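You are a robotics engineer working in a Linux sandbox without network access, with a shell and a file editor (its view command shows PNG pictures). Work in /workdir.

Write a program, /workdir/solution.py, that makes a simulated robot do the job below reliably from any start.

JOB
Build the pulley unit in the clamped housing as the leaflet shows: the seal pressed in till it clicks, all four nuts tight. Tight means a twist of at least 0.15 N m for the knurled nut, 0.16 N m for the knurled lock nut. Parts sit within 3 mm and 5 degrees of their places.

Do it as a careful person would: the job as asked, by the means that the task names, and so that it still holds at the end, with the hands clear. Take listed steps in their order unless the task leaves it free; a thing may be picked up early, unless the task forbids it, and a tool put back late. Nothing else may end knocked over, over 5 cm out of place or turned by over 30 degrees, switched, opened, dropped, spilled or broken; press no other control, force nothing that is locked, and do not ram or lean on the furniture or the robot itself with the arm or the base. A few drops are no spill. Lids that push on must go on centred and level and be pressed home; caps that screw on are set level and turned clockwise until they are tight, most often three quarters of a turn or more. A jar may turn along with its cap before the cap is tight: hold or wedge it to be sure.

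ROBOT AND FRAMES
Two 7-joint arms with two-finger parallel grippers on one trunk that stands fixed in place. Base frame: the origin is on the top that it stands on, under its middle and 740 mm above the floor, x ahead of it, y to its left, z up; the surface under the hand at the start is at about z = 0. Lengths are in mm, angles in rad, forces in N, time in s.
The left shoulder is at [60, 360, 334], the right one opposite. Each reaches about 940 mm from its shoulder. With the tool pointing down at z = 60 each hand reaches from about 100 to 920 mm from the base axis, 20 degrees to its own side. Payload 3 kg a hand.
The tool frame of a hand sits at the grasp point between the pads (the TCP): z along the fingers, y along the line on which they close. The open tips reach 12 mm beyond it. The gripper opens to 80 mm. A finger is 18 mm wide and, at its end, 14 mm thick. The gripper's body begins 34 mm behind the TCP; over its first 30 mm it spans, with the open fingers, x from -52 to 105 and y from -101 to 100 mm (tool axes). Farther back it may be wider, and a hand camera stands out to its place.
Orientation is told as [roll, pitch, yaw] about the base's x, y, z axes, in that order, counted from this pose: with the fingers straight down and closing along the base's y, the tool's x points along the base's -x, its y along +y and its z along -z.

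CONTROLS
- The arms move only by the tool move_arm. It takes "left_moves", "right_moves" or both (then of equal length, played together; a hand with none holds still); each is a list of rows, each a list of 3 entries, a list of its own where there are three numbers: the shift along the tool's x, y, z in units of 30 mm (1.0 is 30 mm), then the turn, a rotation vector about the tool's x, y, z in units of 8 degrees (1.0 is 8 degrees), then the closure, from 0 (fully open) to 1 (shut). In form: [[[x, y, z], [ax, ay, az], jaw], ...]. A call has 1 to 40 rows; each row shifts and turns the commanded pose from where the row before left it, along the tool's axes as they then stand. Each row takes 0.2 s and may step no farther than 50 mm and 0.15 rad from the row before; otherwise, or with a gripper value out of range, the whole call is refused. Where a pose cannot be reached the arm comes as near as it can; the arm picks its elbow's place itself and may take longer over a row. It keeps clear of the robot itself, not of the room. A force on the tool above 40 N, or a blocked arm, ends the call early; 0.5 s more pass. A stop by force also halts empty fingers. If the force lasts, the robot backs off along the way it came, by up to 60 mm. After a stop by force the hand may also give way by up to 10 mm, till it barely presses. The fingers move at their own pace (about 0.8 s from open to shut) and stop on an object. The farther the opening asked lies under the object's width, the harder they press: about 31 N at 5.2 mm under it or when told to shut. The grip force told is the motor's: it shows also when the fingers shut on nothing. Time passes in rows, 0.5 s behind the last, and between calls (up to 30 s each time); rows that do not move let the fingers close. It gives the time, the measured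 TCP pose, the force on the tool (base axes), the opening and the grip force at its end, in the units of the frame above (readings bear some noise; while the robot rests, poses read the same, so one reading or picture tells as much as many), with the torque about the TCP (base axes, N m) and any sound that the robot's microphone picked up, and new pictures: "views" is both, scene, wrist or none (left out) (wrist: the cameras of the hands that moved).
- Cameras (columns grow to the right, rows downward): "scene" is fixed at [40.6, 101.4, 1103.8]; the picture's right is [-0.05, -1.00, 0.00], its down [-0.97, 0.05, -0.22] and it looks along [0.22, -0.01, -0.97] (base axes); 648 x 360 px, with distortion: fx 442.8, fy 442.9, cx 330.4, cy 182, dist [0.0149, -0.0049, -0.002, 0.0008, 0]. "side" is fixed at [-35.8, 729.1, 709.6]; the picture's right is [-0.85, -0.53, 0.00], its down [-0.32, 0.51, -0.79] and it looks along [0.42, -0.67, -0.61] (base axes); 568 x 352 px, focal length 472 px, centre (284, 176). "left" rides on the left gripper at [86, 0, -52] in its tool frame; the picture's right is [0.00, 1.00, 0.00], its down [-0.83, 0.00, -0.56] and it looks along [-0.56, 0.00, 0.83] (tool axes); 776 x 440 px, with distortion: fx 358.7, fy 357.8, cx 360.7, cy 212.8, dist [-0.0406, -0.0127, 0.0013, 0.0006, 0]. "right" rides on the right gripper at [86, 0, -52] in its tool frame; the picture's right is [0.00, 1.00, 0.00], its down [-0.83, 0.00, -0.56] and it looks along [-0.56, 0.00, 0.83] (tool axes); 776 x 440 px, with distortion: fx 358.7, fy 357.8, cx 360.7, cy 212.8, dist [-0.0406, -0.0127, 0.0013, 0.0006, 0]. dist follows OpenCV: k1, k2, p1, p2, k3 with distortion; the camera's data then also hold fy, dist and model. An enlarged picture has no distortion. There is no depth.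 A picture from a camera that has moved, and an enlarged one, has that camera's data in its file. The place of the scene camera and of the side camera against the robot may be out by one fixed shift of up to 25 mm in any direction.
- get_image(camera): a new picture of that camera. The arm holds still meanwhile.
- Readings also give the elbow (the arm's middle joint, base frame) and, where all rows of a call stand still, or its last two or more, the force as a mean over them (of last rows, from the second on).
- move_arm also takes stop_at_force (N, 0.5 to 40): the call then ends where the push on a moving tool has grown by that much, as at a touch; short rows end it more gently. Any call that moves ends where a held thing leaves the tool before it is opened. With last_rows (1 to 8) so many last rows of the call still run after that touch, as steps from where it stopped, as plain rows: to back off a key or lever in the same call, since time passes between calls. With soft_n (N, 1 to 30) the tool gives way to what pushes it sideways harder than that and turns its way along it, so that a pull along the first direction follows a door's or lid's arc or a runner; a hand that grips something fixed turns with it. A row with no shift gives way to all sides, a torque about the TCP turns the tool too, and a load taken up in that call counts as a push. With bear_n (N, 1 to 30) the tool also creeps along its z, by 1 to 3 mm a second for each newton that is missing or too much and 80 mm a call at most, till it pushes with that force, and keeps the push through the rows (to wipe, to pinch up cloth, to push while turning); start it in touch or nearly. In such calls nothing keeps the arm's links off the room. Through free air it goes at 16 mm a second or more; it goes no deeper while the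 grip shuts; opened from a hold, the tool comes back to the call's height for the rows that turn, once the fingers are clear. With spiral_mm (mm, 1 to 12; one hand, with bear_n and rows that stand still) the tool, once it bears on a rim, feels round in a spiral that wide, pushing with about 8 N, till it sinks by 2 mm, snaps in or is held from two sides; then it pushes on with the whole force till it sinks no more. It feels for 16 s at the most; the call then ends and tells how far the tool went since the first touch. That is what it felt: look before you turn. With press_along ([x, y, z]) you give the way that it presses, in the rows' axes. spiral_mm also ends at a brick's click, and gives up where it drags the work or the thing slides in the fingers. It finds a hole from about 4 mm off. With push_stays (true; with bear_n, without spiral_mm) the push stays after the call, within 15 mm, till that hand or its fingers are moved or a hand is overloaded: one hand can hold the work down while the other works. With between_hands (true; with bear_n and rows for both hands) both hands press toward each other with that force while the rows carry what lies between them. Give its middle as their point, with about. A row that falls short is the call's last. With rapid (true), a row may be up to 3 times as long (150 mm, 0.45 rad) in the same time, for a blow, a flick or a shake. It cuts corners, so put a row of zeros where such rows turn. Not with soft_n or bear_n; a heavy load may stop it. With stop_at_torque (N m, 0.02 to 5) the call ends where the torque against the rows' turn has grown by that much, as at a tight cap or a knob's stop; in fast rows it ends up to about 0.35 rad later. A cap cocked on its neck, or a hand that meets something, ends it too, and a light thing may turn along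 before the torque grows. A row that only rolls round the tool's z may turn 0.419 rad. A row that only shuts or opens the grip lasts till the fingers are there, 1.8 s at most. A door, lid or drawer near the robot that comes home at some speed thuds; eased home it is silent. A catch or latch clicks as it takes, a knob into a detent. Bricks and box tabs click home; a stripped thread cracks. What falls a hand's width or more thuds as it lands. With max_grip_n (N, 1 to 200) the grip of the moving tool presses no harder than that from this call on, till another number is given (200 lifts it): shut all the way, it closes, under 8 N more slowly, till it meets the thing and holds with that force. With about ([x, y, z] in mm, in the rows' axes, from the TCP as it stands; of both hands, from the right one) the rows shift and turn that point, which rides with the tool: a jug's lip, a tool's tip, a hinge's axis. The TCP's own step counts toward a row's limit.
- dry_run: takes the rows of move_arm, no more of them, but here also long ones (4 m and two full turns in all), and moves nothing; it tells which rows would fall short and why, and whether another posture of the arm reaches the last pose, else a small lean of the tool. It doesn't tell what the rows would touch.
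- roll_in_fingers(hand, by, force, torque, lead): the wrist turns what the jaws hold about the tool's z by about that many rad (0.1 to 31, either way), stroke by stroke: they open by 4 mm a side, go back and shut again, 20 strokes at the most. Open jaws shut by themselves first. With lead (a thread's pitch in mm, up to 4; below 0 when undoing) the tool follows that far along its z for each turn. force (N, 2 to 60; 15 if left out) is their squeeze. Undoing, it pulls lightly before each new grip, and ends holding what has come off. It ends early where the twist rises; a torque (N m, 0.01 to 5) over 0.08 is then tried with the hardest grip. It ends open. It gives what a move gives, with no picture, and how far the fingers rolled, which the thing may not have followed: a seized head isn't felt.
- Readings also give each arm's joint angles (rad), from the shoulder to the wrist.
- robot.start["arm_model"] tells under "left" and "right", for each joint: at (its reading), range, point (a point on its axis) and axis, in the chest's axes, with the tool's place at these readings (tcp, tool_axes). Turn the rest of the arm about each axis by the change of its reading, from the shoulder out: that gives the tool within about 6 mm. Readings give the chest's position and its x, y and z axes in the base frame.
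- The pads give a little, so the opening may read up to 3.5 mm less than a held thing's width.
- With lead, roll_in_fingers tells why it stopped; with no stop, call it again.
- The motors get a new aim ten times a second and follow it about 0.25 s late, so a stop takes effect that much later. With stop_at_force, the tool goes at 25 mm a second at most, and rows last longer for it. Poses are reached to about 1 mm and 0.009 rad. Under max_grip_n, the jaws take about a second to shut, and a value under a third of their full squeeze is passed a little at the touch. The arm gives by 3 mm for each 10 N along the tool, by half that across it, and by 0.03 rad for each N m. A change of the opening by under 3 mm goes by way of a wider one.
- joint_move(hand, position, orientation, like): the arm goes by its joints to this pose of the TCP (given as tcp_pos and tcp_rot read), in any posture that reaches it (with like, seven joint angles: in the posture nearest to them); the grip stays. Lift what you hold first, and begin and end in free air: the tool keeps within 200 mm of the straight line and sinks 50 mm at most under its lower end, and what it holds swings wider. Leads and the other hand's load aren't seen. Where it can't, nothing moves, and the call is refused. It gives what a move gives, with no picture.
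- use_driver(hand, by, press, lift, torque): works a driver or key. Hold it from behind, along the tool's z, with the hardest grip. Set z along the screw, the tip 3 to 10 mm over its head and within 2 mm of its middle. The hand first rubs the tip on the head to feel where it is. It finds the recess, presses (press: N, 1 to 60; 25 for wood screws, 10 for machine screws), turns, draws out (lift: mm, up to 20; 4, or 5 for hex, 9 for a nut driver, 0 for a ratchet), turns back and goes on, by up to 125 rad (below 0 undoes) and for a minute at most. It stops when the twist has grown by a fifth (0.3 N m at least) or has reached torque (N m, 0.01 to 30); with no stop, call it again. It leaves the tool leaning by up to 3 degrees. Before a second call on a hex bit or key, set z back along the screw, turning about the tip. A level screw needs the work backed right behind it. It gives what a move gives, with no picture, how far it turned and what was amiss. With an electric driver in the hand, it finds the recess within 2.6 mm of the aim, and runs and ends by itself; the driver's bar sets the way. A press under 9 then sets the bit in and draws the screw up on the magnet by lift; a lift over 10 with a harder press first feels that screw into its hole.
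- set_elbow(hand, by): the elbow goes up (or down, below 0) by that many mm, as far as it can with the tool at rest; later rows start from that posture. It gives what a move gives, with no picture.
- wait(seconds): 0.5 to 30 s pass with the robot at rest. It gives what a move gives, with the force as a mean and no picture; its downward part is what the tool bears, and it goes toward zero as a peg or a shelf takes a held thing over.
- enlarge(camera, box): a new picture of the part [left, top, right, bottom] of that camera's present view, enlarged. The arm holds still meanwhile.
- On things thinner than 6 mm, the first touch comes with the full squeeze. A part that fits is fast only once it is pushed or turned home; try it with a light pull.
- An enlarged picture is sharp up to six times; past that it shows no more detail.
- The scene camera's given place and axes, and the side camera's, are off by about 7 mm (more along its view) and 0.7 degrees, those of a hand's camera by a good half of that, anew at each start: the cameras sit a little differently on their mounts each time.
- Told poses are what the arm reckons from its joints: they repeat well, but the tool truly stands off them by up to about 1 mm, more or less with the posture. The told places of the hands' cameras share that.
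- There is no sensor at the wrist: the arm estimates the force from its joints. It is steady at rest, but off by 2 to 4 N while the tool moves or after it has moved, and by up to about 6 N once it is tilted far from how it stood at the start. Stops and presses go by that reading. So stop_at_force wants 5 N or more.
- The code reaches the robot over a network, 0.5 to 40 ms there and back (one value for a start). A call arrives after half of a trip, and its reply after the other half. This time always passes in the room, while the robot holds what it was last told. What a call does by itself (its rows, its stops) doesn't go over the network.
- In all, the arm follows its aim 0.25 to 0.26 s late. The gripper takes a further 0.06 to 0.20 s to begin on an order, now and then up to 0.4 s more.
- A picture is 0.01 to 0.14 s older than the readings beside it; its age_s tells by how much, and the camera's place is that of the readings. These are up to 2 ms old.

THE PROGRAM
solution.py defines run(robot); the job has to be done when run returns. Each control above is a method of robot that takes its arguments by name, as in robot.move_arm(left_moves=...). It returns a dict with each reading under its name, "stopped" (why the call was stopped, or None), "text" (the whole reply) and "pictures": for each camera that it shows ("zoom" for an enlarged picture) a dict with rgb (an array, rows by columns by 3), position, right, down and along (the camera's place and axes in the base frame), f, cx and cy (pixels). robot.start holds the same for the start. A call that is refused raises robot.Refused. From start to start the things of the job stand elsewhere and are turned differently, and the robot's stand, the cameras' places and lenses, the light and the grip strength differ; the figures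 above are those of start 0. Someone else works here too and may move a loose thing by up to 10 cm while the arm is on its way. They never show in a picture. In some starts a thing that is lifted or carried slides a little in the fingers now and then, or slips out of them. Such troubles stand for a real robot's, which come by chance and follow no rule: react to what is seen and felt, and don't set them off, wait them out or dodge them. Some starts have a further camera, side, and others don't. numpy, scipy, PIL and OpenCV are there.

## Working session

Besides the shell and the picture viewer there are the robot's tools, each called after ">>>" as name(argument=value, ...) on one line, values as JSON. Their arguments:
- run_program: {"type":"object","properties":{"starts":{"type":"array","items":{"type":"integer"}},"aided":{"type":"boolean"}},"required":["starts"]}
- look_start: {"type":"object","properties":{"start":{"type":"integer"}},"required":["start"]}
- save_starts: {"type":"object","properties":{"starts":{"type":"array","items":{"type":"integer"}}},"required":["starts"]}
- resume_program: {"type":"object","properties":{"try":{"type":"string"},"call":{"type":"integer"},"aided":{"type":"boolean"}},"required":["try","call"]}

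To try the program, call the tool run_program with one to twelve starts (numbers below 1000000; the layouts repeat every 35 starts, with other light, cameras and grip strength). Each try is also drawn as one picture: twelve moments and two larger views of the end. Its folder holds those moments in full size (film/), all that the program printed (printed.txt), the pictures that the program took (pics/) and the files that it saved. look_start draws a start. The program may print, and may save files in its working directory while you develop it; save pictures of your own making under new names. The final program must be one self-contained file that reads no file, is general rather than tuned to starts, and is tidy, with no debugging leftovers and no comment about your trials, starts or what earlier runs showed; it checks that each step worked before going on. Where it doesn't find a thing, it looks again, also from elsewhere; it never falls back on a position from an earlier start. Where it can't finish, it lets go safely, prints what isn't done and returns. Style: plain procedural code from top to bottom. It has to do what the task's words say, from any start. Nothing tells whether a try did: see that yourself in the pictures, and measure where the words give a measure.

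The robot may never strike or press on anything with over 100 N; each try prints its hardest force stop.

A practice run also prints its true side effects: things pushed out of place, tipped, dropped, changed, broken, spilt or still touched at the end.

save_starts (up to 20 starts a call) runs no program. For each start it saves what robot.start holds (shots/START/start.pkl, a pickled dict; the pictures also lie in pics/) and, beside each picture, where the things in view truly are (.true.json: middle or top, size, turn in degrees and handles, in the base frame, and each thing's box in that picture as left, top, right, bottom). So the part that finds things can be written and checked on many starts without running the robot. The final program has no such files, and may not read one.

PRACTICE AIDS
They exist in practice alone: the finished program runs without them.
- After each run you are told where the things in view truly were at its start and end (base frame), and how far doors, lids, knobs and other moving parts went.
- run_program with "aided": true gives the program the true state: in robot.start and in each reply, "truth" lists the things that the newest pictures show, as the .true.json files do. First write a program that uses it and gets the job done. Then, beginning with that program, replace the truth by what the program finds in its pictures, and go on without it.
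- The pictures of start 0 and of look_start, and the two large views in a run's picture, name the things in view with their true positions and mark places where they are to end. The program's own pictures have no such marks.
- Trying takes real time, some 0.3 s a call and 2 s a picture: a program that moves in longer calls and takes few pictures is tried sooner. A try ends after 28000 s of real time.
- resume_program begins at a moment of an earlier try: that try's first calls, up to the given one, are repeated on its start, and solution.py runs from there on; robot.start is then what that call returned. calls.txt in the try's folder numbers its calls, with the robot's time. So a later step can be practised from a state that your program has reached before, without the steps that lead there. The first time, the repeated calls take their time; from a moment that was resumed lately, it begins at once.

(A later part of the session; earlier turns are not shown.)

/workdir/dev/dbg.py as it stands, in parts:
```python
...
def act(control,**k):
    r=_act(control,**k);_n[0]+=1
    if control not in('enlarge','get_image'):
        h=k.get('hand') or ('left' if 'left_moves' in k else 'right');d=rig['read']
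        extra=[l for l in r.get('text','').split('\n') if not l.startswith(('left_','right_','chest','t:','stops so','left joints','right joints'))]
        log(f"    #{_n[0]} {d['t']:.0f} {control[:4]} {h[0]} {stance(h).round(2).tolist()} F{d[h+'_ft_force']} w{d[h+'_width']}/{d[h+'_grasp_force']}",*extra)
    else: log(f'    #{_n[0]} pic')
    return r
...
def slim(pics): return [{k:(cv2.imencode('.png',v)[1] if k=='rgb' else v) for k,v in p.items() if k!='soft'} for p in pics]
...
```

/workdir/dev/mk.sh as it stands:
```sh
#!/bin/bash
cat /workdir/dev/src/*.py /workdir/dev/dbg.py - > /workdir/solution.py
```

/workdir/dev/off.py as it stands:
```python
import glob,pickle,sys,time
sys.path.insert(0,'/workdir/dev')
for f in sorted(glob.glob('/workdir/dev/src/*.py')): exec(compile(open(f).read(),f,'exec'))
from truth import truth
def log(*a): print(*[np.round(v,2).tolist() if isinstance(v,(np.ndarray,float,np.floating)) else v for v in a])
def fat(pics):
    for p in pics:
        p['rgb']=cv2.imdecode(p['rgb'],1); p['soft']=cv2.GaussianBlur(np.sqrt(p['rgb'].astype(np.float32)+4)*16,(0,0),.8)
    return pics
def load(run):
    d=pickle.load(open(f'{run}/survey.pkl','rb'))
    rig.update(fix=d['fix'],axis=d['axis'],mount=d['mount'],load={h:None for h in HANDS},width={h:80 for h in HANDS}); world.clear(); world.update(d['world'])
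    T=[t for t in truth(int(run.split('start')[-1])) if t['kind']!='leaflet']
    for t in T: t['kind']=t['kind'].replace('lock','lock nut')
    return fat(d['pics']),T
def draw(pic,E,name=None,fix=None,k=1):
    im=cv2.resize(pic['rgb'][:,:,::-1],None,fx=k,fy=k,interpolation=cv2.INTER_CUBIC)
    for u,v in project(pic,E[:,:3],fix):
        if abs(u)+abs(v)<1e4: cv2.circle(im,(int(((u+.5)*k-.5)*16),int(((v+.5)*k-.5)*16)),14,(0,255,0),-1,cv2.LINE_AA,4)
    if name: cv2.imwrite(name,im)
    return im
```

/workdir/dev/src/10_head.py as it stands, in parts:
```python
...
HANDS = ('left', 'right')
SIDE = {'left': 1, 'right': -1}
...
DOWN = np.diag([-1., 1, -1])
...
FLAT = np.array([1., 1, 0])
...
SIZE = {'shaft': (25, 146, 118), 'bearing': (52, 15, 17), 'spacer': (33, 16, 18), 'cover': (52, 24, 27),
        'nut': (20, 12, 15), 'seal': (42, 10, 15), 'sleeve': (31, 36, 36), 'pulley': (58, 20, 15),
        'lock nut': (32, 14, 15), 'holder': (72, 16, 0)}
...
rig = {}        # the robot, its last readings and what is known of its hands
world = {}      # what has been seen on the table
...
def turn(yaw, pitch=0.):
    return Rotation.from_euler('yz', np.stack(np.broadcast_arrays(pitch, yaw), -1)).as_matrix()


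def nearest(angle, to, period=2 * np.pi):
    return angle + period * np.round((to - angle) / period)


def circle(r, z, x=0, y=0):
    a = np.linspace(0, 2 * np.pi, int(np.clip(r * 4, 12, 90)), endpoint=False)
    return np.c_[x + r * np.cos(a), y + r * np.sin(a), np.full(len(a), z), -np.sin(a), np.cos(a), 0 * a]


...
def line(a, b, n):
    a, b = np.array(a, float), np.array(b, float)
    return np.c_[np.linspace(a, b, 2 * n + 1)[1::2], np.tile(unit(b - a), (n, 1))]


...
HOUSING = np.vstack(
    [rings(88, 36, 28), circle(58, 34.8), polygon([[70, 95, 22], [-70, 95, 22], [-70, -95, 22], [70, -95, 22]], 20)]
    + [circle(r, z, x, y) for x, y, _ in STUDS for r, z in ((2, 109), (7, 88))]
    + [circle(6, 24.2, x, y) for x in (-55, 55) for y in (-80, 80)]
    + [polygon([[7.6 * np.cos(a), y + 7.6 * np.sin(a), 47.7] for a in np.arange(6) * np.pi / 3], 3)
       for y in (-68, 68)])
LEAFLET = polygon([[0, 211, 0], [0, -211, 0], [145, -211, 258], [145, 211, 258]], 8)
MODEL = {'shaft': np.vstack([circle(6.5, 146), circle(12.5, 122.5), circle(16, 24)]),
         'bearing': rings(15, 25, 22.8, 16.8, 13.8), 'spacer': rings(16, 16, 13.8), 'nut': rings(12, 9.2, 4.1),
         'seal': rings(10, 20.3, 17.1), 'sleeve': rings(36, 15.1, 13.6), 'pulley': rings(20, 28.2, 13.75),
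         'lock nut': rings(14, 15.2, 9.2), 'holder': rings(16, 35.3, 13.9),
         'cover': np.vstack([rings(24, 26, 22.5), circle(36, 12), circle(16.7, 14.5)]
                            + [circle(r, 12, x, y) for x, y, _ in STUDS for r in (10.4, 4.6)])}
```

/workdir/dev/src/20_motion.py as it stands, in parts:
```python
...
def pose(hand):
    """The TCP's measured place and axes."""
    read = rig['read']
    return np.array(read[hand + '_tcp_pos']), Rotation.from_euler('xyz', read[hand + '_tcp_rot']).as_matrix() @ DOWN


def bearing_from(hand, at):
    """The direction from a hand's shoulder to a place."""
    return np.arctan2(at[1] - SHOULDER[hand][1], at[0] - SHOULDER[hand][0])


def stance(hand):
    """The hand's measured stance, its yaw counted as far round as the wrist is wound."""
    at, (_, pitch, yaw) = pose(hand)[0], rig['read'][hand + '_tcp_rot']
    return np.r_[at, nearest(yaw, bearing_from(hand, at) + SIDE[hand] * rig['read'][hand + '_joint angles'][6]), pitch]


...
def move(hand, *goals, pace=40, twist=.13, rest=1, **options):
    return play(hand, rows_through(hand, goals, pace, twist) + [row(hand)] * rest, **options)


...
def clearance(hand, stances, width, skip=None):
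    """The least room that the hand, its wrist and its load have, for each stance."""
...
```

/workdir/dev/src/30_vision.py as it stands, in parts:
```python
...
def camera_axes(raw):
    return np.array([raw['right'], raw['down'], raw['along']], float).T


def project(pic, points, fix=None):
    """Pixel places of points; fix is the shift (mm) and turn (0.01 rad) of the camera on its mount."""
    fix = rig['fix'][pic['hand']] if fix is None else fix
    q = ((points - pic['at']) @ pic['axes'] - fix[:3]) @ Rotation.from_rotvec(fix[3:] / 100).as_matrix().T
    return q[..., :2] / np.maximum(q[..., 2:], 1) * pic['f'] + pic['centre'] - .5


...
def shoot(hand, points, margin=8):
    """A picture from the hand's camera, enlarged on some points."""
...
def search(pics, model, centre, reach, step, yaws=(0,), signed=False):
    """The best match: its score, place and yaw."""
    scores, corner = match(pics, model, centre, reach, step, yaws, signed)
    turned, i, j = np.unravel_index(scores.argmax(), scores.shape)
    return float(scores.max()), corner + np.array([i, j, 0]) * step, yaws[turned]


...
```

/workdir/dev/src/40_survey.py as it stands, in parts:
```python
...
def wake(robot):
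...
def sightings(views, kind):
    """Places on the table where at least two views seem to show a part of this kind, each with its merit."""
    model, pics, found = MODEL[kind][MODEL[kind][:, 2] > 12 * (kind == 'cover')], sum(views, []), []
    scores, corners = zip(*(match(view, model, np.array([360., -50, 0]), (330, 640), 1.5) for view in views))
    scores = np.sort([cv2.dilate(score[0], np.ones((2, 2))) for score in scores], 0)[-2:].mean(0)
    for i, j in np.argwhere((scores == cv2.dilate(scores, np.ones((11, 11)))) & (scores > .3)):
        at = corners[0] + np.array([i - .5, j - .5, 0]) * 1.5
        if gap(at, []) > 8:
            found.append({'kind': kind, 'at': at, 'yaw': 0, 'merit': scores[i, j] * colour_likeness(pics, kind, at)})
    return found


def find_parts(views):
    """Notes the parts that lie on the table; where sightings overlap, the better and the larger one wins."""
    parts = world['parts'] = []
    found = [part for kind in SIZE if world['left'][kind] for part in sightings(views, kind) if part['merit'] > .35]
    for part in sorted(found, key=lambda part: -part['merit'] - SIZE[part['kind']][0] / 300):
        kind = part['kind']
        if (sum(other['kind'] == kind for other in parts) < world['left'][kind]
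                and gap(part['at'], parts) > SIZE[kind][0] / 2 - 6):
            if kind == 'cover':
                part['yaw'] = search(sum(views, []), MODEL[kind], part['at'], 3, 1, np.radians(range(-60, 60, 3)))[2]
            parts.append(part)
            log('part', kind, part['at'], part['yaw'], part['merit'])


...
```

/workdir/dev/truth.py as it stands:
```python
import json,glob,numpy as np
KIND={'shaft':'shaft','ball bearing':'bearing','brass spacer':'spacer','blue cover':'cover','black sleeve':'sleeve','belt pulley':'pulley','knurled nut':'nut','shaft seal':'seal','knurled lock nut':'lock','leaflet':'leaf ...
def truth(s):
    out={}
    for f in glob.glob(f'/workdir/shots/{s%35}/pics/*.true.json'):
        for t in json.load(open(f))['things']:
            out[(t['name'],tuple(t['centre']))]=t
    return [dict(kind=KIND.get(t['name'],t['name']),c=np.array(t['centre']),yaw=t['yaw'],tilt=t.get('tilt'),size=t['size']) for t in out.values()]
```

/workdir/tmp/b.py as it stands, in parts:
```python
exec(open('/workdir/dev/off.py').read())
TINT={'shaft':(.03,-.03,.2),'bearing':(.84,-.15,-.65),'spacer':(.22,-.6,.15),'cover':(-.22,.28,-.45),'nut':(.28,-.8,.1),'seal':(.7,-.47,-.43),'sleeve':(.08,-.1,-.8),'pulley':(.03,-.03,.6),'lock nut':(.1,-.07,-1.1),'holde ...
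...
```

```bash
cd /workdir; python3 -c "
import sys;sys.path.insert(0,'dev')
from truth import *
for s in range(35):
    for t in truth(s):
        if t['kind'] not in KIND.values(): print(s,t['kind'],t['c'])
"; sed -i "s/if part\['merit'\] > .35\]/if part['merit'] > .3]/; s/(scores > .3))/(scores > .28))/" dev/src/40_survey.py
python3 - <<'E'
p='/workdir/dev/src/10_head.py';s=open(p).read()
s=s.replace("np.vstack([circle(6.5, 146), circle(12.5, 122.5), circle(16, 24)])","np.vstack([circle(6.5, 146), circle(12.5, 122.5)[::2], circle(16, 24)[::3]])")
open(p,'w').write(s)
E
dev/mk.sh </dev/null; python3 -c "import solution"; rm -f log.txt
```

```text
10 copper cylinder [405. 839.  38.]
14 copper cylinder [405. 839.  38.]
14 brass cylinder [320. 839.  33.]
26 copper cylinder [405. 789.  38.]
```

>>> run_program(starts=[43,38,46])

```text
start 43: the program crashed; ended at 74 s after 64 calls; force stops 0; side effects: none; picture: runs/021_start43/film.png
truly, at the start (base frame, mm): shaft middle [280.0, 221.0, 73.0], turned -74.0 degrees; ball bearing middle [536.0, 224.0, 8.0], turned 85.0 degrees; ball bearing middle [325.0, 94.0, 8.0], turned 14.0 degrees; brass spacer middle [444.0, 246.0, 8.0], turned 104.0 degrees; blue cover middle [218.0, -214.0, 12.0], turned -27.0 degrees; black sleeve middle [321.0, -357.0, 18.0], turned -118.0 degrees; belt pulley middle [143.0, 90.0, 10.0], turned 113.0 degrees; knurled nut middle [496.0, -468.0, 6.0], turned -42.0 degrees; knurled nut middle [429.0, -252.0, 6.0], turned 65.0 degrees; knurled nut middle [322.0, -266.0, 6.0], turned -109.0 degrees; shaft seal middle [410.0, -366.0, 5.0], turned 26.0 degrees; knurled lock nut middle [402.0, -460.0, 7.0], turned -3.0 degrees; leaflet middle [583.0, -91.0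, 133.0], turned -87.0 degrees
truly, at the end (base frame, mm): shaft middle [280.0, 221.0, 73.0], turned -74.0 degrees; ball bearing middle [536.0, 224.0, 8.0], turned 85.0 degrees; ball bearing middle [325.0, 94.0, 8.0], turned 14.0 degrees; brass spacer middle [444.0, 246.0, 8.0], turned 104.0 degrees; blue cover middle [218.0, -214.0, 12.0], turned -27.0 degrees; black sleeve middle [321.0, -357.0, 18.0], turned -118.0 degrees; belt pulley middle [143.0, 90.0, 10.0], turned 113.0 degrees; knurled nut middle [496.0, -468.0, 6.0], turned -42.0 degrees; knurled nut middle [429.0, -252.0, 6.0], turned 65.0 degrees; knurled nut middle [322.0, -266.0, 6.0], turned -109.0 degrees; shaft seal middle [410.0, -366.0, 5.0], turned 26.0 degrees; knurled lock nut middle [402.0, -460.0, 7.0], turned -3.0 degrees; shaft holder middle [420.0, 99.0, 8.0], turned -90.0 degrees; leaflet middle [583.0, -91.0, 133.0], turned -87.0 degrees
Traceback (most recent call last):
  File "solution.py", line 744, in run
    seat_shaft()
    ~~~~~~~~~~^^
  File "solution.py", line 671, in seat_shaft
    hand = fetch('shaft')
  File "solution.py", line 583, in fetch
    plan = plan_grasp(kind)
  File "solution.py", line 535, in plan_grasp
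    for option in grips(hand, part)]
                  ~~~~~^^^^^^^^^^^^
  File "solution.py", line 521, in grips
    stances = stances[arm_shape(hand, np.array([approach(s) for s in stances]))[1].all(1)]
                      ~~~~~~~~~^^^^^^^^^^^^^^^^^^^^^^^^^^^^^^^^^^^^^^^^^^^^^^^^
  File "solution.py", line 205, in arm_shape
    along = tool_axes(stances)[..., 2]
            ~~~~~~~~~^^^^^^^^^
  File "solution.py", line 117, in tool_axes
    return turn(s[..., 3], s[..., 4]) @ DOWN
           ~~~~^^^^^^^^^^^^^^^^^^^^^^
  File "solution.py", line 47, in turn
    return Rotation.from_euler('yz', np.stack(np.broadcast_arrays(pitch, yaw), -1)).as_matrix()
           ~~~~~~~~~~~~~~~~~~~^^^^^^^^^^^^^^^^^^^^^^^^^^^^^^^^^^^^^^^^^^^^^^^^^^^^^
  File "scipy/spatial/transform/_rotation.pyx", line 1428, in scipy.spatial.transform._rotation.Rotation.from_euler
  File "scipy/spatial/transform/_rotation.pyx", line 541, in scipy.spatial.transform._rotation._format_angles
ValueError: Expected `angles` to be at most 2-dimensional with width equal to number of axes specified, got (594, 3, 2) for shape

start 38: the program crashed; ended at 75 s after 64 calls; force stops 0; side effects: none; picture: runs/021_start38/film.png
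truly, at the start (base frame, mm): shaft middle [357.0, 42.0, 73.0], turned -38.0 degrees; ball bearing middle [458.0, -68.0, 8.0], turned -43.0 degrees; ball bearing middle [493.0, 181.0, 8.0], turned -158.0 degrees; brass spacer middle [206.0, 0.0, 8.0], turned -11.0 degrees; blue cover middle [210.0, -297.0, 12.0], turned -111.0 degrees; black sleeve middle [361.0, -281.0, 18.0], turned 138.0 degrees; belt pulley middle [158.0, 244.0, 10.0], turned -90.0 degrees; knurled nut middle [415.0, -247.0, 6.0], turned 93.0 degrees; knurled nut middle [246.0, -474.0, 6.0], turned -71.0 degrees; knurled nut middle [545.0, -514.0, 6.0], turned 1.0 degrees; shaft seal middle [411.0, -165.0, 5.0], turned 144.0 degrees; knurled lock nut middle [464.0, -299.0, 7.0], turned 124.0 degrees; shaft holder middle [420.0, 49.0, 8.0], turned -90.0 degrees; leaflet middle [642.0, -208.0, 133.0], turned -83.0 degrees
truly, at the end (base frame, mm): shaft middle [357.0, 42.0, 73.0], turned -38.0 degrees; ball bearing middle [458.0, -68.0, 8.0], turned -43.0 degrees; ball bearing middle [493.0, 181.0, 8.0], turned -158.0 degrees; brass spacer middle [206.0, 0.0, 8.0], turned -11.0 degrees; blue cover middle [210.0, -297.0, 12.0], turned -111.0 degrees; black sleeve middle [361.0, -281.0, 18.0], turned 138.0 degrees; belt pulley middle [158.0, 244.0, 10.0], turned -90.0 degrees; knurled nut middle [415.0, -247.0, 6.0], turned 93.0 degrees; knurled nut middle [246.0, -474.0, 6.0], turned -71.0 degrees; knurled nut middle [545.0, -514.0, 6.0], turned 1.0 degrees; shaft seal middle [411.0, -165.0, 5.0], turned 144.0 degrees; knurled lock nut middle [464.0, -299.0, 7.0], turned 124.0 degrees; shaft holder middle [420.0, 49.0, 8.0], turned -90.0 degrees; leaflet middle [642.0, -208.0, 133.0],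 turned -83.0 degrees
Traceback (most recent call last):
  File "solution.py", line 744, in run
    seat_shaft()
    ~~~~~~~~~~^^
  File "solution.py", line 671, in seat_shaft
    hand = fetch('shaft')
  File "solution.py", line 583, in fetch
    plan = plan_grasp(kind)
  File "solution.py", line 535, in plan_grasp
    for option in grips(hand, part)]
                  ~~~~~^^^^^^^^^^^^
  File "solution.py", line 521, in grips
    stances = stances[arm_shape(hand, np.array([approach(s) for s in stances]))[1].all(1)]
                      ~~~~~~~~~^^^^^^^^^^^^^^^^^^^^^^^^^^^^^^^^^^^^^^^^^^^^^^^^
  File "solution.py", line 205, in arm_shape
    along = tool_axes(stances)[..., 2]
            ~~~~~~~~~^^^^^^^^^
  File "solution.py", line 117, in tool_axes
    return turn(s[..., 3], s[..., 4]) @ DOWN
           ~~~~^^^^^^^^^^^^^^^^^^^^^^
  File "solution.py", line 47, in turn
    return Rotation.from_euler('yz', np.stack(np.broadcast_arrays(pitch, yaw), -1)).as_matrix()
           ~~~~~~~~~~~~~~~~~~~^^^^^^^^^^^^^^^^^^^^^^^^^^^^^^^^^^^^^^^^^^^^^^^^^^^^^
  File "scipy/spatial/transform/_rotation.pyx", line 1428, in scipy.spatial.transform._rotation.Rotation.from_euler
  File "scipy/spatial/transform/_rotation.pyx", line 541, in scipy.spatial.transform._rotation._format_angles
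ValueError: Expected `angles` to be at most 2-dimensional with width equal to number of axes specified, got (594, 3, 2) for shape

start 46: the program crashed; ended at 76 s after 64 calls; force stops 0; side effects: none; picture: runs/021_start46/film.png
truly, at the start (base frame, mm): shaft middle [182.0, 292.0, 73.0], turned 30.0 degrees; ball bearing middle [266.0, 128.0, 8.0], turned 152.0 degrees; ball bearing middle [404.0, 234.0, 8.0], turned 110.0 degrees; brass spacer middle [284.0, 262.0, 8.0], turned 31.0 degrees; blue cover middle [203.0, -276.0, 12.0], turned -133.0 degrees; black sleeve middle [192.0, -413.0, 18.0], turned 39.0 degrees; belt pulley middle [165.0, 32.0, 10.0], turned 55.0 degrees; knurled nut middle [120.0, -82.0, 6.0], turned 70.0 degrees; knurled nut middle [366.0, -345.0, 6.0], turned 157.0 degrees; knurled nut middle [425.0, -389.0, 6.0], turned 77.0 degrees; shaft seal middle [381.0, 10.0, 5.0], turned 122.0 degrees; knurled lock nut middle [297.0, -414.0, 7.0], turned 18.0 degrees; leaflet middle [581.0, -71.0, 133.0], turned -102.0 degrees; shaft holder middle [370.0, 99.0, 8.0], turned -90.0 degrees
truly, at the end (base frame, mm): shaft middle [182.0, 292.0, 73.0], turned 30.0 degrees; ball bearing middle [266.0, 128.0, 8.0], turned 152.0 degrees; ball bearing middle [404.0, 234.0, 8.0], turned 110.0 degrees; brass spacer middle [284.0, 262.0, 8.0], turned 31.0 degrees; blue cover middle [203.0, -276.0, 12.0], turned -133.0 degrees; black sleeve middle [192.0, -413.0, 18.0], turned 39.0 degrees; belt pulley middle [165.0, 32.0, 10.0], turned 55.0 degrees; knurled nut middle [120.0, -82.0, 6.0], turned 70.0 degrees; knurled nut middle [366.0, -345.0, 6.0], turned 157.0 degrees; knurled nut middle [425.0, -389.0, 6.0],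 turned 77.0 degrees; shaft seal middle [381.0, 10.0, 5.0], turned 122.0 degrees; knurled lock nut middle [297.0, -414.0, 7.0], turned 18.0 degrees; shaft holder middle [370.0, 99.0, 8.0], turned -90.0 degrees; leaflet middle [581.0, -71.0, 133.0], turned -102.0 degrees
Traceback (most recent call last):
  File "solution.py", line 744, in run
    seat_shaft()
    ~~~~~~~~~~^^
  File "solution.py", line 671, in seat_shaft
    hand = fetch('shaft')
  File "solution.py", line 583, in fetch
    plan = plan_grasp(kind)
  File "solution.py", line 535, in plan_grasp
    for option in grips(hand, part)]
                  ~~~~~^^^^^^^^^^^^
  File "solution.py", line 521, in grips
    stances = stances[arm_shape(hand, np.array([approach(s) for s in stances]))[1].all(1)]
                      ~~~~~~~~~^^^^^^^^^^^^^^^^^^^^^^^^^^^^^^^^^^^^^^^^^^^^^^^^
  File "solution.py", line 205, in arm_shape
    along = tool_axes(stances)[..., 2]
            ~~~~~~~~~^^^^^^^^^
  File "solution.py", line 117, in tool_axes
    return turn(s[..., 3], s[..., 4]) @ DOWN
           ~~~~^^^^^^^^^^^^^^^^^^^^^^
  File "solution.py", line 47, in turn
    return Rotation.from_euler('yz', np.stack(np.broadcast_arrays(pitch, yaw), -1)).as_matrix()
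           ~~~~~~~~~~~~~~~~~~~^^^^^^^^^^^^^^^^^^^^^^^^^^^^^^^^^^^^^^^^^^^^^^^^^^^^^
  File "scipy/spatial/transform/_rotation.pyx", line 1428, in scipy.spatial.transform._rotation.Rotation.from_euler
  File "scipy/spatial/transform/_rotation.pyx", line 541, in scipy.spatial.transform._rotation._format_angles
ValueError: Expected `angles` to be at most 2-dimensional with width equal to number of axes specified, got (594, 3, 2) for shape
```

```bash
cd /workdir; python3 - <<'E'
p='/workdir/dev/src/10_head.py';s=open(p).read()
s=s.replace("""    return Rotation.from_euler('yz', np.stack(np.broadcast_arrays(pitch, yaw), -1)).as_matrix()
""","""    angles = np.stack(np.broadcast_arrays(pitch, yaw), -1)
    return Rotation.from_euler('yz', angles.reshape(-1, 2)).as_matrix().reshape(*angles.shape[:-1], 3, 3)
""")
open(p,'w').write(s)
E
cat > dev/mock.py <<'E'
# kinematic stand-in for the robot: finds crashes and checks the planner. usage: mock.py layouts...
exec(open('/workdir/dev/off.py').read())
import truth as TT
draw=lambda *a,**k:None;keep=lambda v:0
class Mock:
    class Refused(Exception): pass
    def __init__(s):
        s.start=pickle.load(open('/workdir/shots/0/start.pkl','rb'));s.t=0;s.calls=0;s.minroom=(99,)
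        s.P={h:np.array(s.start[h+'_tcp_pos']) for h in HANDS};s.R={h:DOWN.copy() for h in HANDS};s.w={h:80 for h in HANDS};s.yaw={h:0 for h in HANDS}
    def read(s,**k):
        d=dict(stopped=None,text='heard: snap; the twist at the wrist rose to the torque asked for',t=s.t,**k);s.calls+=1
        for h in HANDS:
            d[h+'_tcp_pos']=s.P[h].tolist();d[h+'_tcp_rot']=Rotation.from_matrix(s.R[h]@DOWN).as_euler('xyz').tolist();d[h+'_width']=s.w[h]
            d[h+'_joint angles']=[0]*6+[SIDE[h]*(s.yaw[h]-bearing_from(h,s.P[h]))];d[h+'_ft_force']=[0,0,0];d[h+'_grasp_force']=0
        return d
    def move_arm(s,**k):
        for h in HANDS:
            rows=k.get(h+'_moves',[]);assert len(rows)<=40
            for a,b,c in rows:
                b=np.radians(8)*np.array(b);assert np.linalg.norm(a)*30<=50 and 0<=c<=1,(a,c)
                assert np.linalg.norm(b)<=.15 or (np.linalg.norm(a)==0 and not b[:2].any() and abs(b[2])<=.419),b
                s.P[h]=s.P[h]+s.R[h]@a*30;s.R[h]=s.R[h]@Rotation.from_rotvec(b).as_matrix();s.t+=.2
                e=Rotation.from_matrix(s.R[h]@DOWN).as_euler('xyz');s.yaw[h]=nearest(e[2],s.yaw[h]);s.w[h]=80*(1-c) if c<1 else SIZE[s.kind][0]-1
                rel=SIDE[h]*(s.yaw[h]-bearing_from(h,s.P[h]))
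                if not -3.65<rel<2.08: s.minroom=(-99,'wrist',h,s.P[h].round(),round(rel,2))
                if 'housing' in world and np.linalg.norm((s.P[h]-world['housing'])[:2])>75 and s.P[h][2]<300:
                    near=min(world['parts'],key=lambda p:np.linalg.norm((p['at']-s.P[h])[:2]),default=None)
                    r=clearance(h,np.r_[s.P[h],s.yaw[h],e[1]][None],s.w[h],near if near and near['kind']==s.kind else None)[0]
                    if r<s.minroom[0]: s.minroom=(round(r,1),s.kind,h,s.P[h].round().tolist())
        return s.read()
    def dry_run(s,**k): return dict(text='')
    def roll_in_fingers(s,**k): return s.read()
    def wait(s,**k): return s.read()
    def enlarge(s,camera,box):
        m=rig['mount'][camera];A=s.R[camera]@m['axes'];k=776/(box[2]-box[0]);assert 0<=box[0]<box[2]<=776 and 0<=box[1]<box[3]<=440,box
        return s.read(pictures={'zoom':dict(rgb=np.random.randint(90,110,(440,776,3),np.uint8),position=s.P[camera]+s.R[camera]@m['at'],right=A[:,0],down=A[:,1],along=A[:,2],f=m['f']*k,cx=(m['centre'][0]-box[0])*k,cy=(m['centre'][1]-box[1])*k)})
HY={}
def layout(n):
    T=TT.truth(n);L=[t for t in T if t['kind']=='leaflet'][0];y0=np.radians(L['yaw']+90);world['leaflet']=[L['c']*FLAT+turn(y0)@[-96,0,0],y0]
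    ho=[t for t in T if t['kind']=='holder'];H=pickle.load(open('/workdir/tmp/housings.pkl','rb'))[n]
    world['housing']=np.r_[H,0.];rig['axis']={h:world['housing'] for h in HANDS};world['parts']=[]
    for t in T:
        k=t['kind'].replace('lock','lock nut')
        if k in SIZE:
            p=dict(kind=k,at=t['c']*FLAT,yaw=np.radians(t['yaw']),lying=k=='shaft' and t['c'][2]<50)
            if k=='cover': p['at']=p['at']+turn(p['yaw'])@COVER_OFF;p['yaw']+=COVER_YAW
            world['parts'].append(p)
COVER_OFF=np.array([-12.5,0,0]);COVER_YAW=0
exec(open('/workdir/dev/mock_stubs.py').read())
for n in map(int,sys.argv[1:]):
    robot=Mock();robot.kind='shaft';notes=[];t0=time.time()
    def log(*a):
        if a[0]=='grasp' and (a[3][4]>.01 or a[5][0]<6): notes.append(f'{a[1][:3]} p{a[3][4]:.2f} r{a[5][0]:.0f}')
    survey=lambda:layout(n)
    run(robot);print(n,f'{robot.t:.0f}s',robot.calls,robot.minroom,*notes,f'cpu{time.time()-t0:.0f}',flush=True)
E
cat > dev/mock_stubs.py <<'E'
import os
FULL=os.environ.get('FULL')
_locate,_inspect,_height,_fetch=locate,inspect_load,height_seen,fetch
def locate(hand,part):
    if FULL: _locate(hand,dict(part))
    return True
def inspect_load(hand):
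    if FULL: _inspect(hand)
    return True
def height_seen(hand,kind,spot,heights):
    global search
    S=search
    if not FULL: search=lambda pics,m,c,*a,**k:(.5,c,0)
    _height(hand,kind,spot,heights);search=S
    return heights[0],.8
def fetch(kind):
    rig['robot'].kind=kind;return _fetch(kind)
def find_parts(v): pass
E
cat > tmp/a.py <<'E'
exec(open('/workdir/dev/off.py').read())
import json
H={}
for n in range(35):
    best=(0,)
    for cam in('scene','side','left','right'):
        try: raw=json.load(open(f'shots/{n}/pics/000_{cam}.json'));rgb=cv2.imread(f'shots/{n}/pics/000_{cam}.png')[:,:,::-1]
        except Exception: continue
        if cam!='scene': continue
        rig['fix']={'x':np.zeros(6)}
        pic={'hand':'x','at':np.array(raw['position']),'axes':camera_axes(raw),'f':raw['f'],'centre':np.array([raw['cx'],raw['cy']]),'rgb':rgb,'soft':cv2.GaussianBlur(np.sqrt(rgb.astype(np.float32)+4)*16,(0,0),.6)}
        best=search([pic],HOUSING,np.array([300.,0,0]),(100,260),2.5)
    ho=[t for t in truth(n) if t['kind']=='holder']
    H[n]=best[1][:2];print(n,round(best[0],2),best[1][:2].round(),ho and ho[0]['c'][:2],end=' ; ')
for run in sorted(glob.glob('runs/02[01]_*')):
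    pics,T=load(run);t=[t for t in T if t['kind']=='cover'][0]
    c=search(pics,MODEL['cover'],t['c']*FLAT,20,1,np.radians(range(-60,60,3)))
    print(run[-2:],world['housing'].round(),[t['c'][:2] for t in T if t['kind']=='holder'],(turn(np.radians(t['yaw'])).T@(c[1]-t['c']*FLAT)).round(),round((np.degrees(c[2])-t['yaw'])%120))
E
python3 tmp/a.py
```

```text
0 0.61 [305.  85.] [420. 249.] ; 1 0.61 [ 318. -115.] [420.  49.] ; 2 0.59 [265.  12.] [370. 199.] ; 3 0.64 [ 315. -122.] [420.  49.] ; 4 0.59 [332. -28.] [420. 149.] ; 5 0.67 [318. -52.] [420. 149.] ; 6 0.61 [302. -20.] [420. 149.] ; 7 0.6 [340.  20.] [420. 199.] ; 8 0.6 [312. -65.] [420.  99.] ; 9 0.58 [342. -80.] [420.  99.] ; 10 0.62 [312. -25.] [420. 149.] ; 11 0.6 [278. -92.] [370.  99.] ; 12 0.63 [308.  28.] [300. 199.] ; 13 0.6 [ 328. -120.] [420.  49.] ; 14 0.58 [302. -20.] [420. 149.] ; 15 0.6 [328.  75.] [420. 249.] ; 16 0.6 [332. -88.] [420.  99.] ; 17 0.6 [322. -42.] [420. 149.] ; 18 0.6 [ 338. -138.] [] ; 19 0.63 [322. -42.] [420. 149.] ; 20 0.62 [325. -25.] [420. 149.] ; 21 0.65 [318. -25.] [420. 149.] ; 22 0.63 [270.  15.] [370. 199.] ; 23 0.58 [322. -30.] [420. 149.] ; 24 0.56 [ 320. -110.] [420.  49.] ; 25 0.65 [330.  72.] [420. 249.] ; 26 0.63 [330. -62.] [420.  99.] ; 27 0.69 [288.  72.] [420. 249.] ; 28 0.63 [295. -28.] [] ; 29 0.62 [325. -15.] [420. 149.] ; 30 0.63 [328. -10.] [420. 149.] ; 31 0.57 [ 312. -150.] [420.  49.] ; 32 0.69 [315. -12.] [420. 149.] ; 33 0.65 [318. -40.] [420. 149.] ; 34 0.58 [ 320. -150.] [420.  49.] ; 36 [ 316. -126.   -0.] [array([420.,  49.])] [  1. -11.   0.] 90
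37 [265.  24.  -0.] [array([370., 199.])] [  1. -12.   0.] 91
39 [315. -27.  -0.] [array([420., 149.])] [  1. -13.   0.] 91
40 [315. -27.  -0.] [array([420., 149.])] [ -1. -11.   0.] 90
41 [315. -26.  -0.] [array([420., 149.])] [  2. -11.   0.] 89
42 [315.  23.   0.] [array([420., 199.])] [ -1. -11.   0.] 91
44 [315. -75.  -0.] [array([420.,  99.])] [  2. -13.   0.] 89
45 [315. -25.  -0.] [array([420., 149.])] [ -1. -12.   0.] 89
47 [315.  25.  -0.] [array([300., 199.])] [  0. -12.   0.] 91
49 [315. -26.  -0.] [array([420., 149.])] [  0. -13.   0.] 90
52 [316. -26.  -0.] [array([420., 149.])] [  0. -13.   0.] 91
57 [265.  23.  -0.] [array([370., 199.])] [  0. -13.   0.] 90
38 [ 315. -125.    0.] [array([420.,  49.])] [ -1. -12.   0.] 90
43 [314. -76.   0.] [array([420.,  99.])] [ -2. -11.   0.] 90
46 [265. -76.   0.] [array([370.,  99.])] [  0. -13.   0.] 91
```

```bash
cd /workdir; python3 - <<'E'
import sys,pickle;sys.path.insert(0,'dev')
from truth import *
H={}
for n in range(35):
    ho=[t for t in truth(n) if t['kind']=='holder']
    H[n]={12:[315,25],18:[315,-125],28:[315,-25]}.get(n) or (ho[0]['c'][:2]-[105,175]).tolist()
pickle.dump(H,open('tmp/housings.pkl','wb'))
E
sed -i 's/^COVER_OFF=.*/COVER_OFF=np.array([0,-12.,0]);COVER_YAW=np.pi\/2/' dev/mock.py
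FULL=1 python3 dev/mock.py 11 2>&1 | tail; (python3 dev/mock.py $(seq 0 2 34) >tmp/m0 2>&1 & python3 dev/mock.py $(seq 1 2 34) > tmp/m1 2>&1; wait); sort -n tmp/m0 tmp/m1
```

```text
11 553s 270 (np.float64(2.1), 'pulley', 'left', [165.0, 32.0, 37.0]) spa p0.22 r48 sle p0.07 r58 loc p0.22 r92 cpu25
0 547s 245 (np.float64(-0.8), 'bearing', 'left', [328.0, 198.0, 39.0]) bea p0.15 r34 bea p0.00 r4 cpu13
Not done: the bearing cannot be found or picked up
Not done: the bearing cannot be found or picked up
Not done: the lock nut cannot be found or picked up
Not done: the nut cannot be found or picked up
Not done: the nut cannot be found or picked up
1 561s 247 (np.float64(-1.4), 'cover', 'right', [328.0, -284.0, 35.0]) bea p0.07 r47 cov p0.07 r16 sea p0.38 r186 pul p0.22 r176 cpu10
2 564s 248 (np.float64(0.6), 'nut', 'right', [220.0, -87.0, 37.0]) bea p0.00 r6 nut p0.30 r22 nut p0.00 r1 loc p0.15 r147 cpu12
3 570s 248 (np.float64(-0.4), 'seal', 'right', [411.0, -165.0, 18.0]) nut p0.38 r113 sea p0.75 r-0 cpu11
4 578s 250 (np.float64(-1.9), 'bearing', 'right', [412.0, -69.0, 27.0]) bea p0.15 r94 spa p0.22 r45 bea p0.75 r2 cov p0.22 r52 nut p0.22 r52 sea p0.00 r2 loc p0.07 r11 cpu12
5 552s 247 (np.float64(-3.0), 'cover', 'right', [266.0, -171.0, 35.0]) spa p0.22 r32 bea p0.07 r33 cov p0.07 r20 nut p0.07 r31 cpu13
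6 553s 245 (np.float64(4.0), 'bearing', 'left', [418.0, 66.0, 24.0]) bea p0.38 r116 nut p0.07 r20 nut p0.45 r100 cpu9
7 566s 247 (np.float64(-3.0), 'cover', 'right', [330.0, -132.0, 34.0]) spa p0.15 r27 nut p0.22 r37 pul p0.15 r175 cpu13
8 556s 246 (np.float64(1.8), 'cover', 'left', [213.0, -225.0, 49.0]) nut p0.07 r24 sle p0.15 r73 cpu11
9 564s 249 (np.float64(5.7), 'spacer', 'left', [331.0, 50.0, 18.0]) spa p0.00 r6 bea p0.07 r83 cov p0.15 r71 pul p0.30 r177 cpu12
10 559s 247 (np.float64(18.7), 'nut', 'right', [465.0, -55.0, 37.0]) cpu11
11 553s 246 (np.float64(2.1), 'pulley', 'left', [165.0, 32.0, 37.0]) spa p0.22 r48 sle p0.07 r58 loc p0.22 r92 cpu11
12 571s 249 (np.float64(4.0), 'spacer', 'left', [411.0, 82.0, 21.0]) spa p0.67 r4 pul p0.07 r56 cpu11
13 570s 431 (np.float64(-3.0), 'bearing', 'left', [291.0, -5.0, 24.0]) bea p0.00 r4 nut p0.67 r79 cpu14
14 565s 249 (np.float64(6.3), 'lock nut', 'right', [564.0, -213.0, 15.0]) spa p0.30 r45 nut p0.15 r42 cpu11
15 548s 245 (np.float64(4.6), 'sleeve', 'right', [335.0, -46.0, 51.0]) spa p0.07 r21 nut p0.07 r55 sle p0.00 r5 cpu11
16 557s 247 (np.float64(4.3), 'bearing', 'left', [432.0, -74.0, 39.0]) bea p0.00 r4 nut p0.22 r71 cpu12
17 569s 247 (np.float64(10.4), 'cover', 'right', [458.0, -57.0, 49.0]) nut p0.53 r68 sea p0.07 r15 cpu10
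18 556s 247 (np.float64(4.3), 'seal', 'right', [417.0, -161.0, 18.0]) sea p0.75 r4 sle p0.30 r140 cpu11
19 155s 258 (np.float64(18.4), 'spacer', 'right', [207.0, -112.0, 26.0]) bea p0.07 r70 spa p0.07 r18 cpu11
20 561s 248 (np.float64(-3.0), 'cover', 'right', [188.0, -37.0, 34.0]) bea p0.07 r26 sle p0.07 r32 pul p0.22 r87 cpu11
21 561s 247 (np.float64(2.7), 'nut', 'right', [304.0, -152.0, 15.0]) bea p0.07 r28 nut p0.30 r51 nut p0.00 r3 pul p0.30 r147 cpu11
22 577s 249 (np.float64(-2.8), 'pulley', 'left', [285.0, 148.0, 22.0]) bea p0.22 r47 cov p0.15 r39 nut p0.22 r55 pul p0.00 r3 cpu10
23 561s 248 (np.float64(3.0), 'nut', 'right', [579.0, -255.0, 232.0]) nut p0.53 r3 cpu11
24 144s 256 (np.float64(12.6), 'spacer', 'left', [308.0, 22.0, 18.0]) cpu11
25 574s 249 (np.float64(-0.2), 'seal', 'left', [410.0, 133.0, 24.0]) bea p0.07 r72 spa p0.22 r13 nut p0.00 r5 sea p0.00 r-0 cpu12
26 567s 247 (np.float64(9.6), 'nut', 'right', [442.0, -184.0, 24.0]) nut p0.15 r55 cpu11
27 575s 249 (np.float64(-2.7), 'bearing', 'right', [219.0, 121.0, 27.0]) spa p0.53 r3 bea p0.75 r3 sle p0.07 r64 cpu13
28 572s 248 (np.float64(12.0), 'cover', 'right', [324.0, -197.0, 34.0]) sha p0.07 r89 nut p0.15 r47 nut p0.30 r151 cpu10
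29 577s 250 (np.float64(2.8), 'cover', 'right', [253.0, -187.0, 36.0]) bea p0.07 r41 bea p0.00 r5 cov p0.15 r24 nut p0.15 r79 cpu12
30 558s 248 (np.float64(9.0), 'sleeve', 'left', [232.0, 93.0, 58.0]) bea p0.07 r92 loc p0.07 r156 cpu12
31 385s 347 (np.float64(17.5), 'nut', 'right', [346.0, -275.0, 15.0]) cov p0.22 r64 cpu14
32 556s 248 (np.float64(6.8), 'seal', 'left', [341.0, 104.0, 15.0]) spa p0.07 r17 bea p0.15 r69 loc p0.15 r148 cpu11
33 385s 347 (np.float64(13.6), 'bearing', 'right', [413.0, -153.0, 24.0]) nut p0.07 r21 cpu15
34 564s 248 (np.float64(1.8), 'shaft', 'right', [378.0, -238.0, 140.0]) sle p0.15 r4 cpu12
```

```bash
cd /workdir; dev/mk.sh <<'E'
def run(robot):
    wake(robot);out=[]
    move('right',np.array([430,-250,330,0,0.]))
    move('left',np.array([430,300,420,0,0.]),np.array([430,300,420,-1.57,0.]),np.array([430,200,450,-1.57,-.97]),rest=2)
    for yaw,w in((0,80),(1.571,80),(1.571,30),(3.14,80),(-1.2,80)):
        rig['width']['right']=w
        move('right',np.array([430,-250,300,yaw,0.]),rest=4)
        at,R=pose('right');pic=shoot('left',at+np.array([[0,0,-25],[0,0,290.]]),3)
        out.append((slim([pic])[0],at,R))
    pickle.dump(out,open('hand.pkl','wb'))
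E
```

```text
(no output)
```

>>> run_program(starts=[35])

```text
start 35: the program ran to its end; ended at 28 s after 12 calls; force stops 0; side effects: none; picture: runs/022_start35/film.png
truly, at the start (base frame, mm): shaft middle [441.0, 30.0, 73.0], turned -3.0 degrees; ball bearing middle [328.0, 198.0, 8.0], turned 32.0 degrees; ball bearing middle [329.0, 318.0, 8.0], turned -62.0 degrees; brass spacer middle [447.0, 383.0, 8.0], turned -171.0 degrees; blue cover middle [199.0, -194.0, 12.0], turned 51.0 degrees; black sleeve middle [376.0, -437.0, 18.0], turned 154.0 degrees; belt pulley middle [218.0, 205.0, 10.0], turned 134.0 degrees; knurled nut middle [393.0, -210.0, 6.0], turned 105.0 degrees; knurled nut middle [370.0, -118.0, 6.0], turned 27.0 degrees; knurled nut middle [363.0, -73.0, 6.0], turned 175.0 degrees; shaft seal middle [505.0, -275.0, 5.0], turned 173.0 degrees; knurled lock nut middle [453.0, -74.0, 7.0], turned -37.0 degrees; leaflet middle [651.0, 146.0, 133.0], turned -84.0 degrees; shaft holder middle [420.0, 249.0, 8.0], turned -90.0 degrees
truly, at the end (base frame, mm): shaft middle [441.0, 30.0, 73.0], turned -3.0 degrees; ball bearing middle [328.0, 198.0, 8.0], turned 32.0 degrees; ball bearing middle [329.0, 318.0, 8.0], turned -62.0 degrees; brass spacer middle [447.0, 383.0, 8.0], turned -171.0 degrees; blue cover middle [199.0, -194.0, 12.0], turned 51.0 degrees; black sleeve middle [376.0, -437.0, 18.0], turned 154.0 degrees; belt pulley middle [218.0, 205.0, 10.0], turned 134.0 degrees; knurled nut middle [393.0, -210.0, 6.0], turned 105.0 degrees; knurled nut middle [370.0, -118.0, 6.0], turned 27.0 degrees; knurled nut middle [363.0, -73.0, 6.0], turned 175.0 degrees; shaft seal middle [505.0,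 -275.0, 5.0], turned 173.0 degrees; knurled lock nut middle [453.0, -74.0, 7.0], turned -37.0 degrees; leaflet middle [651.0, 146.0, 133.0], turned -84.0 degrees; shaft holder middle [420.0, 249.0, 8.0], turned -90.0 degrees
```

```bash
cd /workdir; cat > tmp/a.py <<'E'
exec(open('/workdir/dev/off.py').read())
rig['fix']={'left':np.array([0.04, 3.3, -9.17, -0.2, 0.54, 0.14])}
D=pickle.load(open('runs/022_start35/hand.pkl','rb'));ims=[]
for (pic,at,R),ax in zip([D[0],D[1],D[2]],(0,1,1)):
    fat([pic]);k=2.2
    a=np.arange(-130,130,1/k);z=np.arange(-300,25,1/k)
    X=at+a[None,:,None]*R[:,ax]+z[:,None,None]*R[:,2]
    uv=project(pic,X).astype(np.float32);im=cv2.remap(pic['rgb'][:,:,::-1].copy(),uv[...,0],uv[...,1],cv2.INTER_CUBIC)
    im=np.uint8(255*(im/255)**.7)
    for v in range(-120,121,20): cv2.line(im,(int((v+130)*k),0),(int((v+130)*k),999),(0,255,255) if v==0 else (0,150,0),1);cv2.putText(im,str(v),(int((v+130)*k)+2,12),0,.4,(0,0,255))
    for v in range(-280,21,20): cv2.line(im,(0,int((v+300)*k)),(999,int((v+300)*k)),(0,255,255) if v==0 else (0,150,0),1);cv2.putText(im,str(v),(2,int((v+300)*k)-2),0,.4,(0,0,255))
    ims.append(im);print(R.T@(pic['at']-at))
cv2.imwrite('tmp/s.png',np.hstack(ims))
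E
python3 tmp/a.py
```

```text
[ 3.000e-01  5.429e+02 -1.084e+02]
[-542.38180151   -0.75311285 -109.38498165]
[-542.58316574    0.765615   -109.48407232]
```

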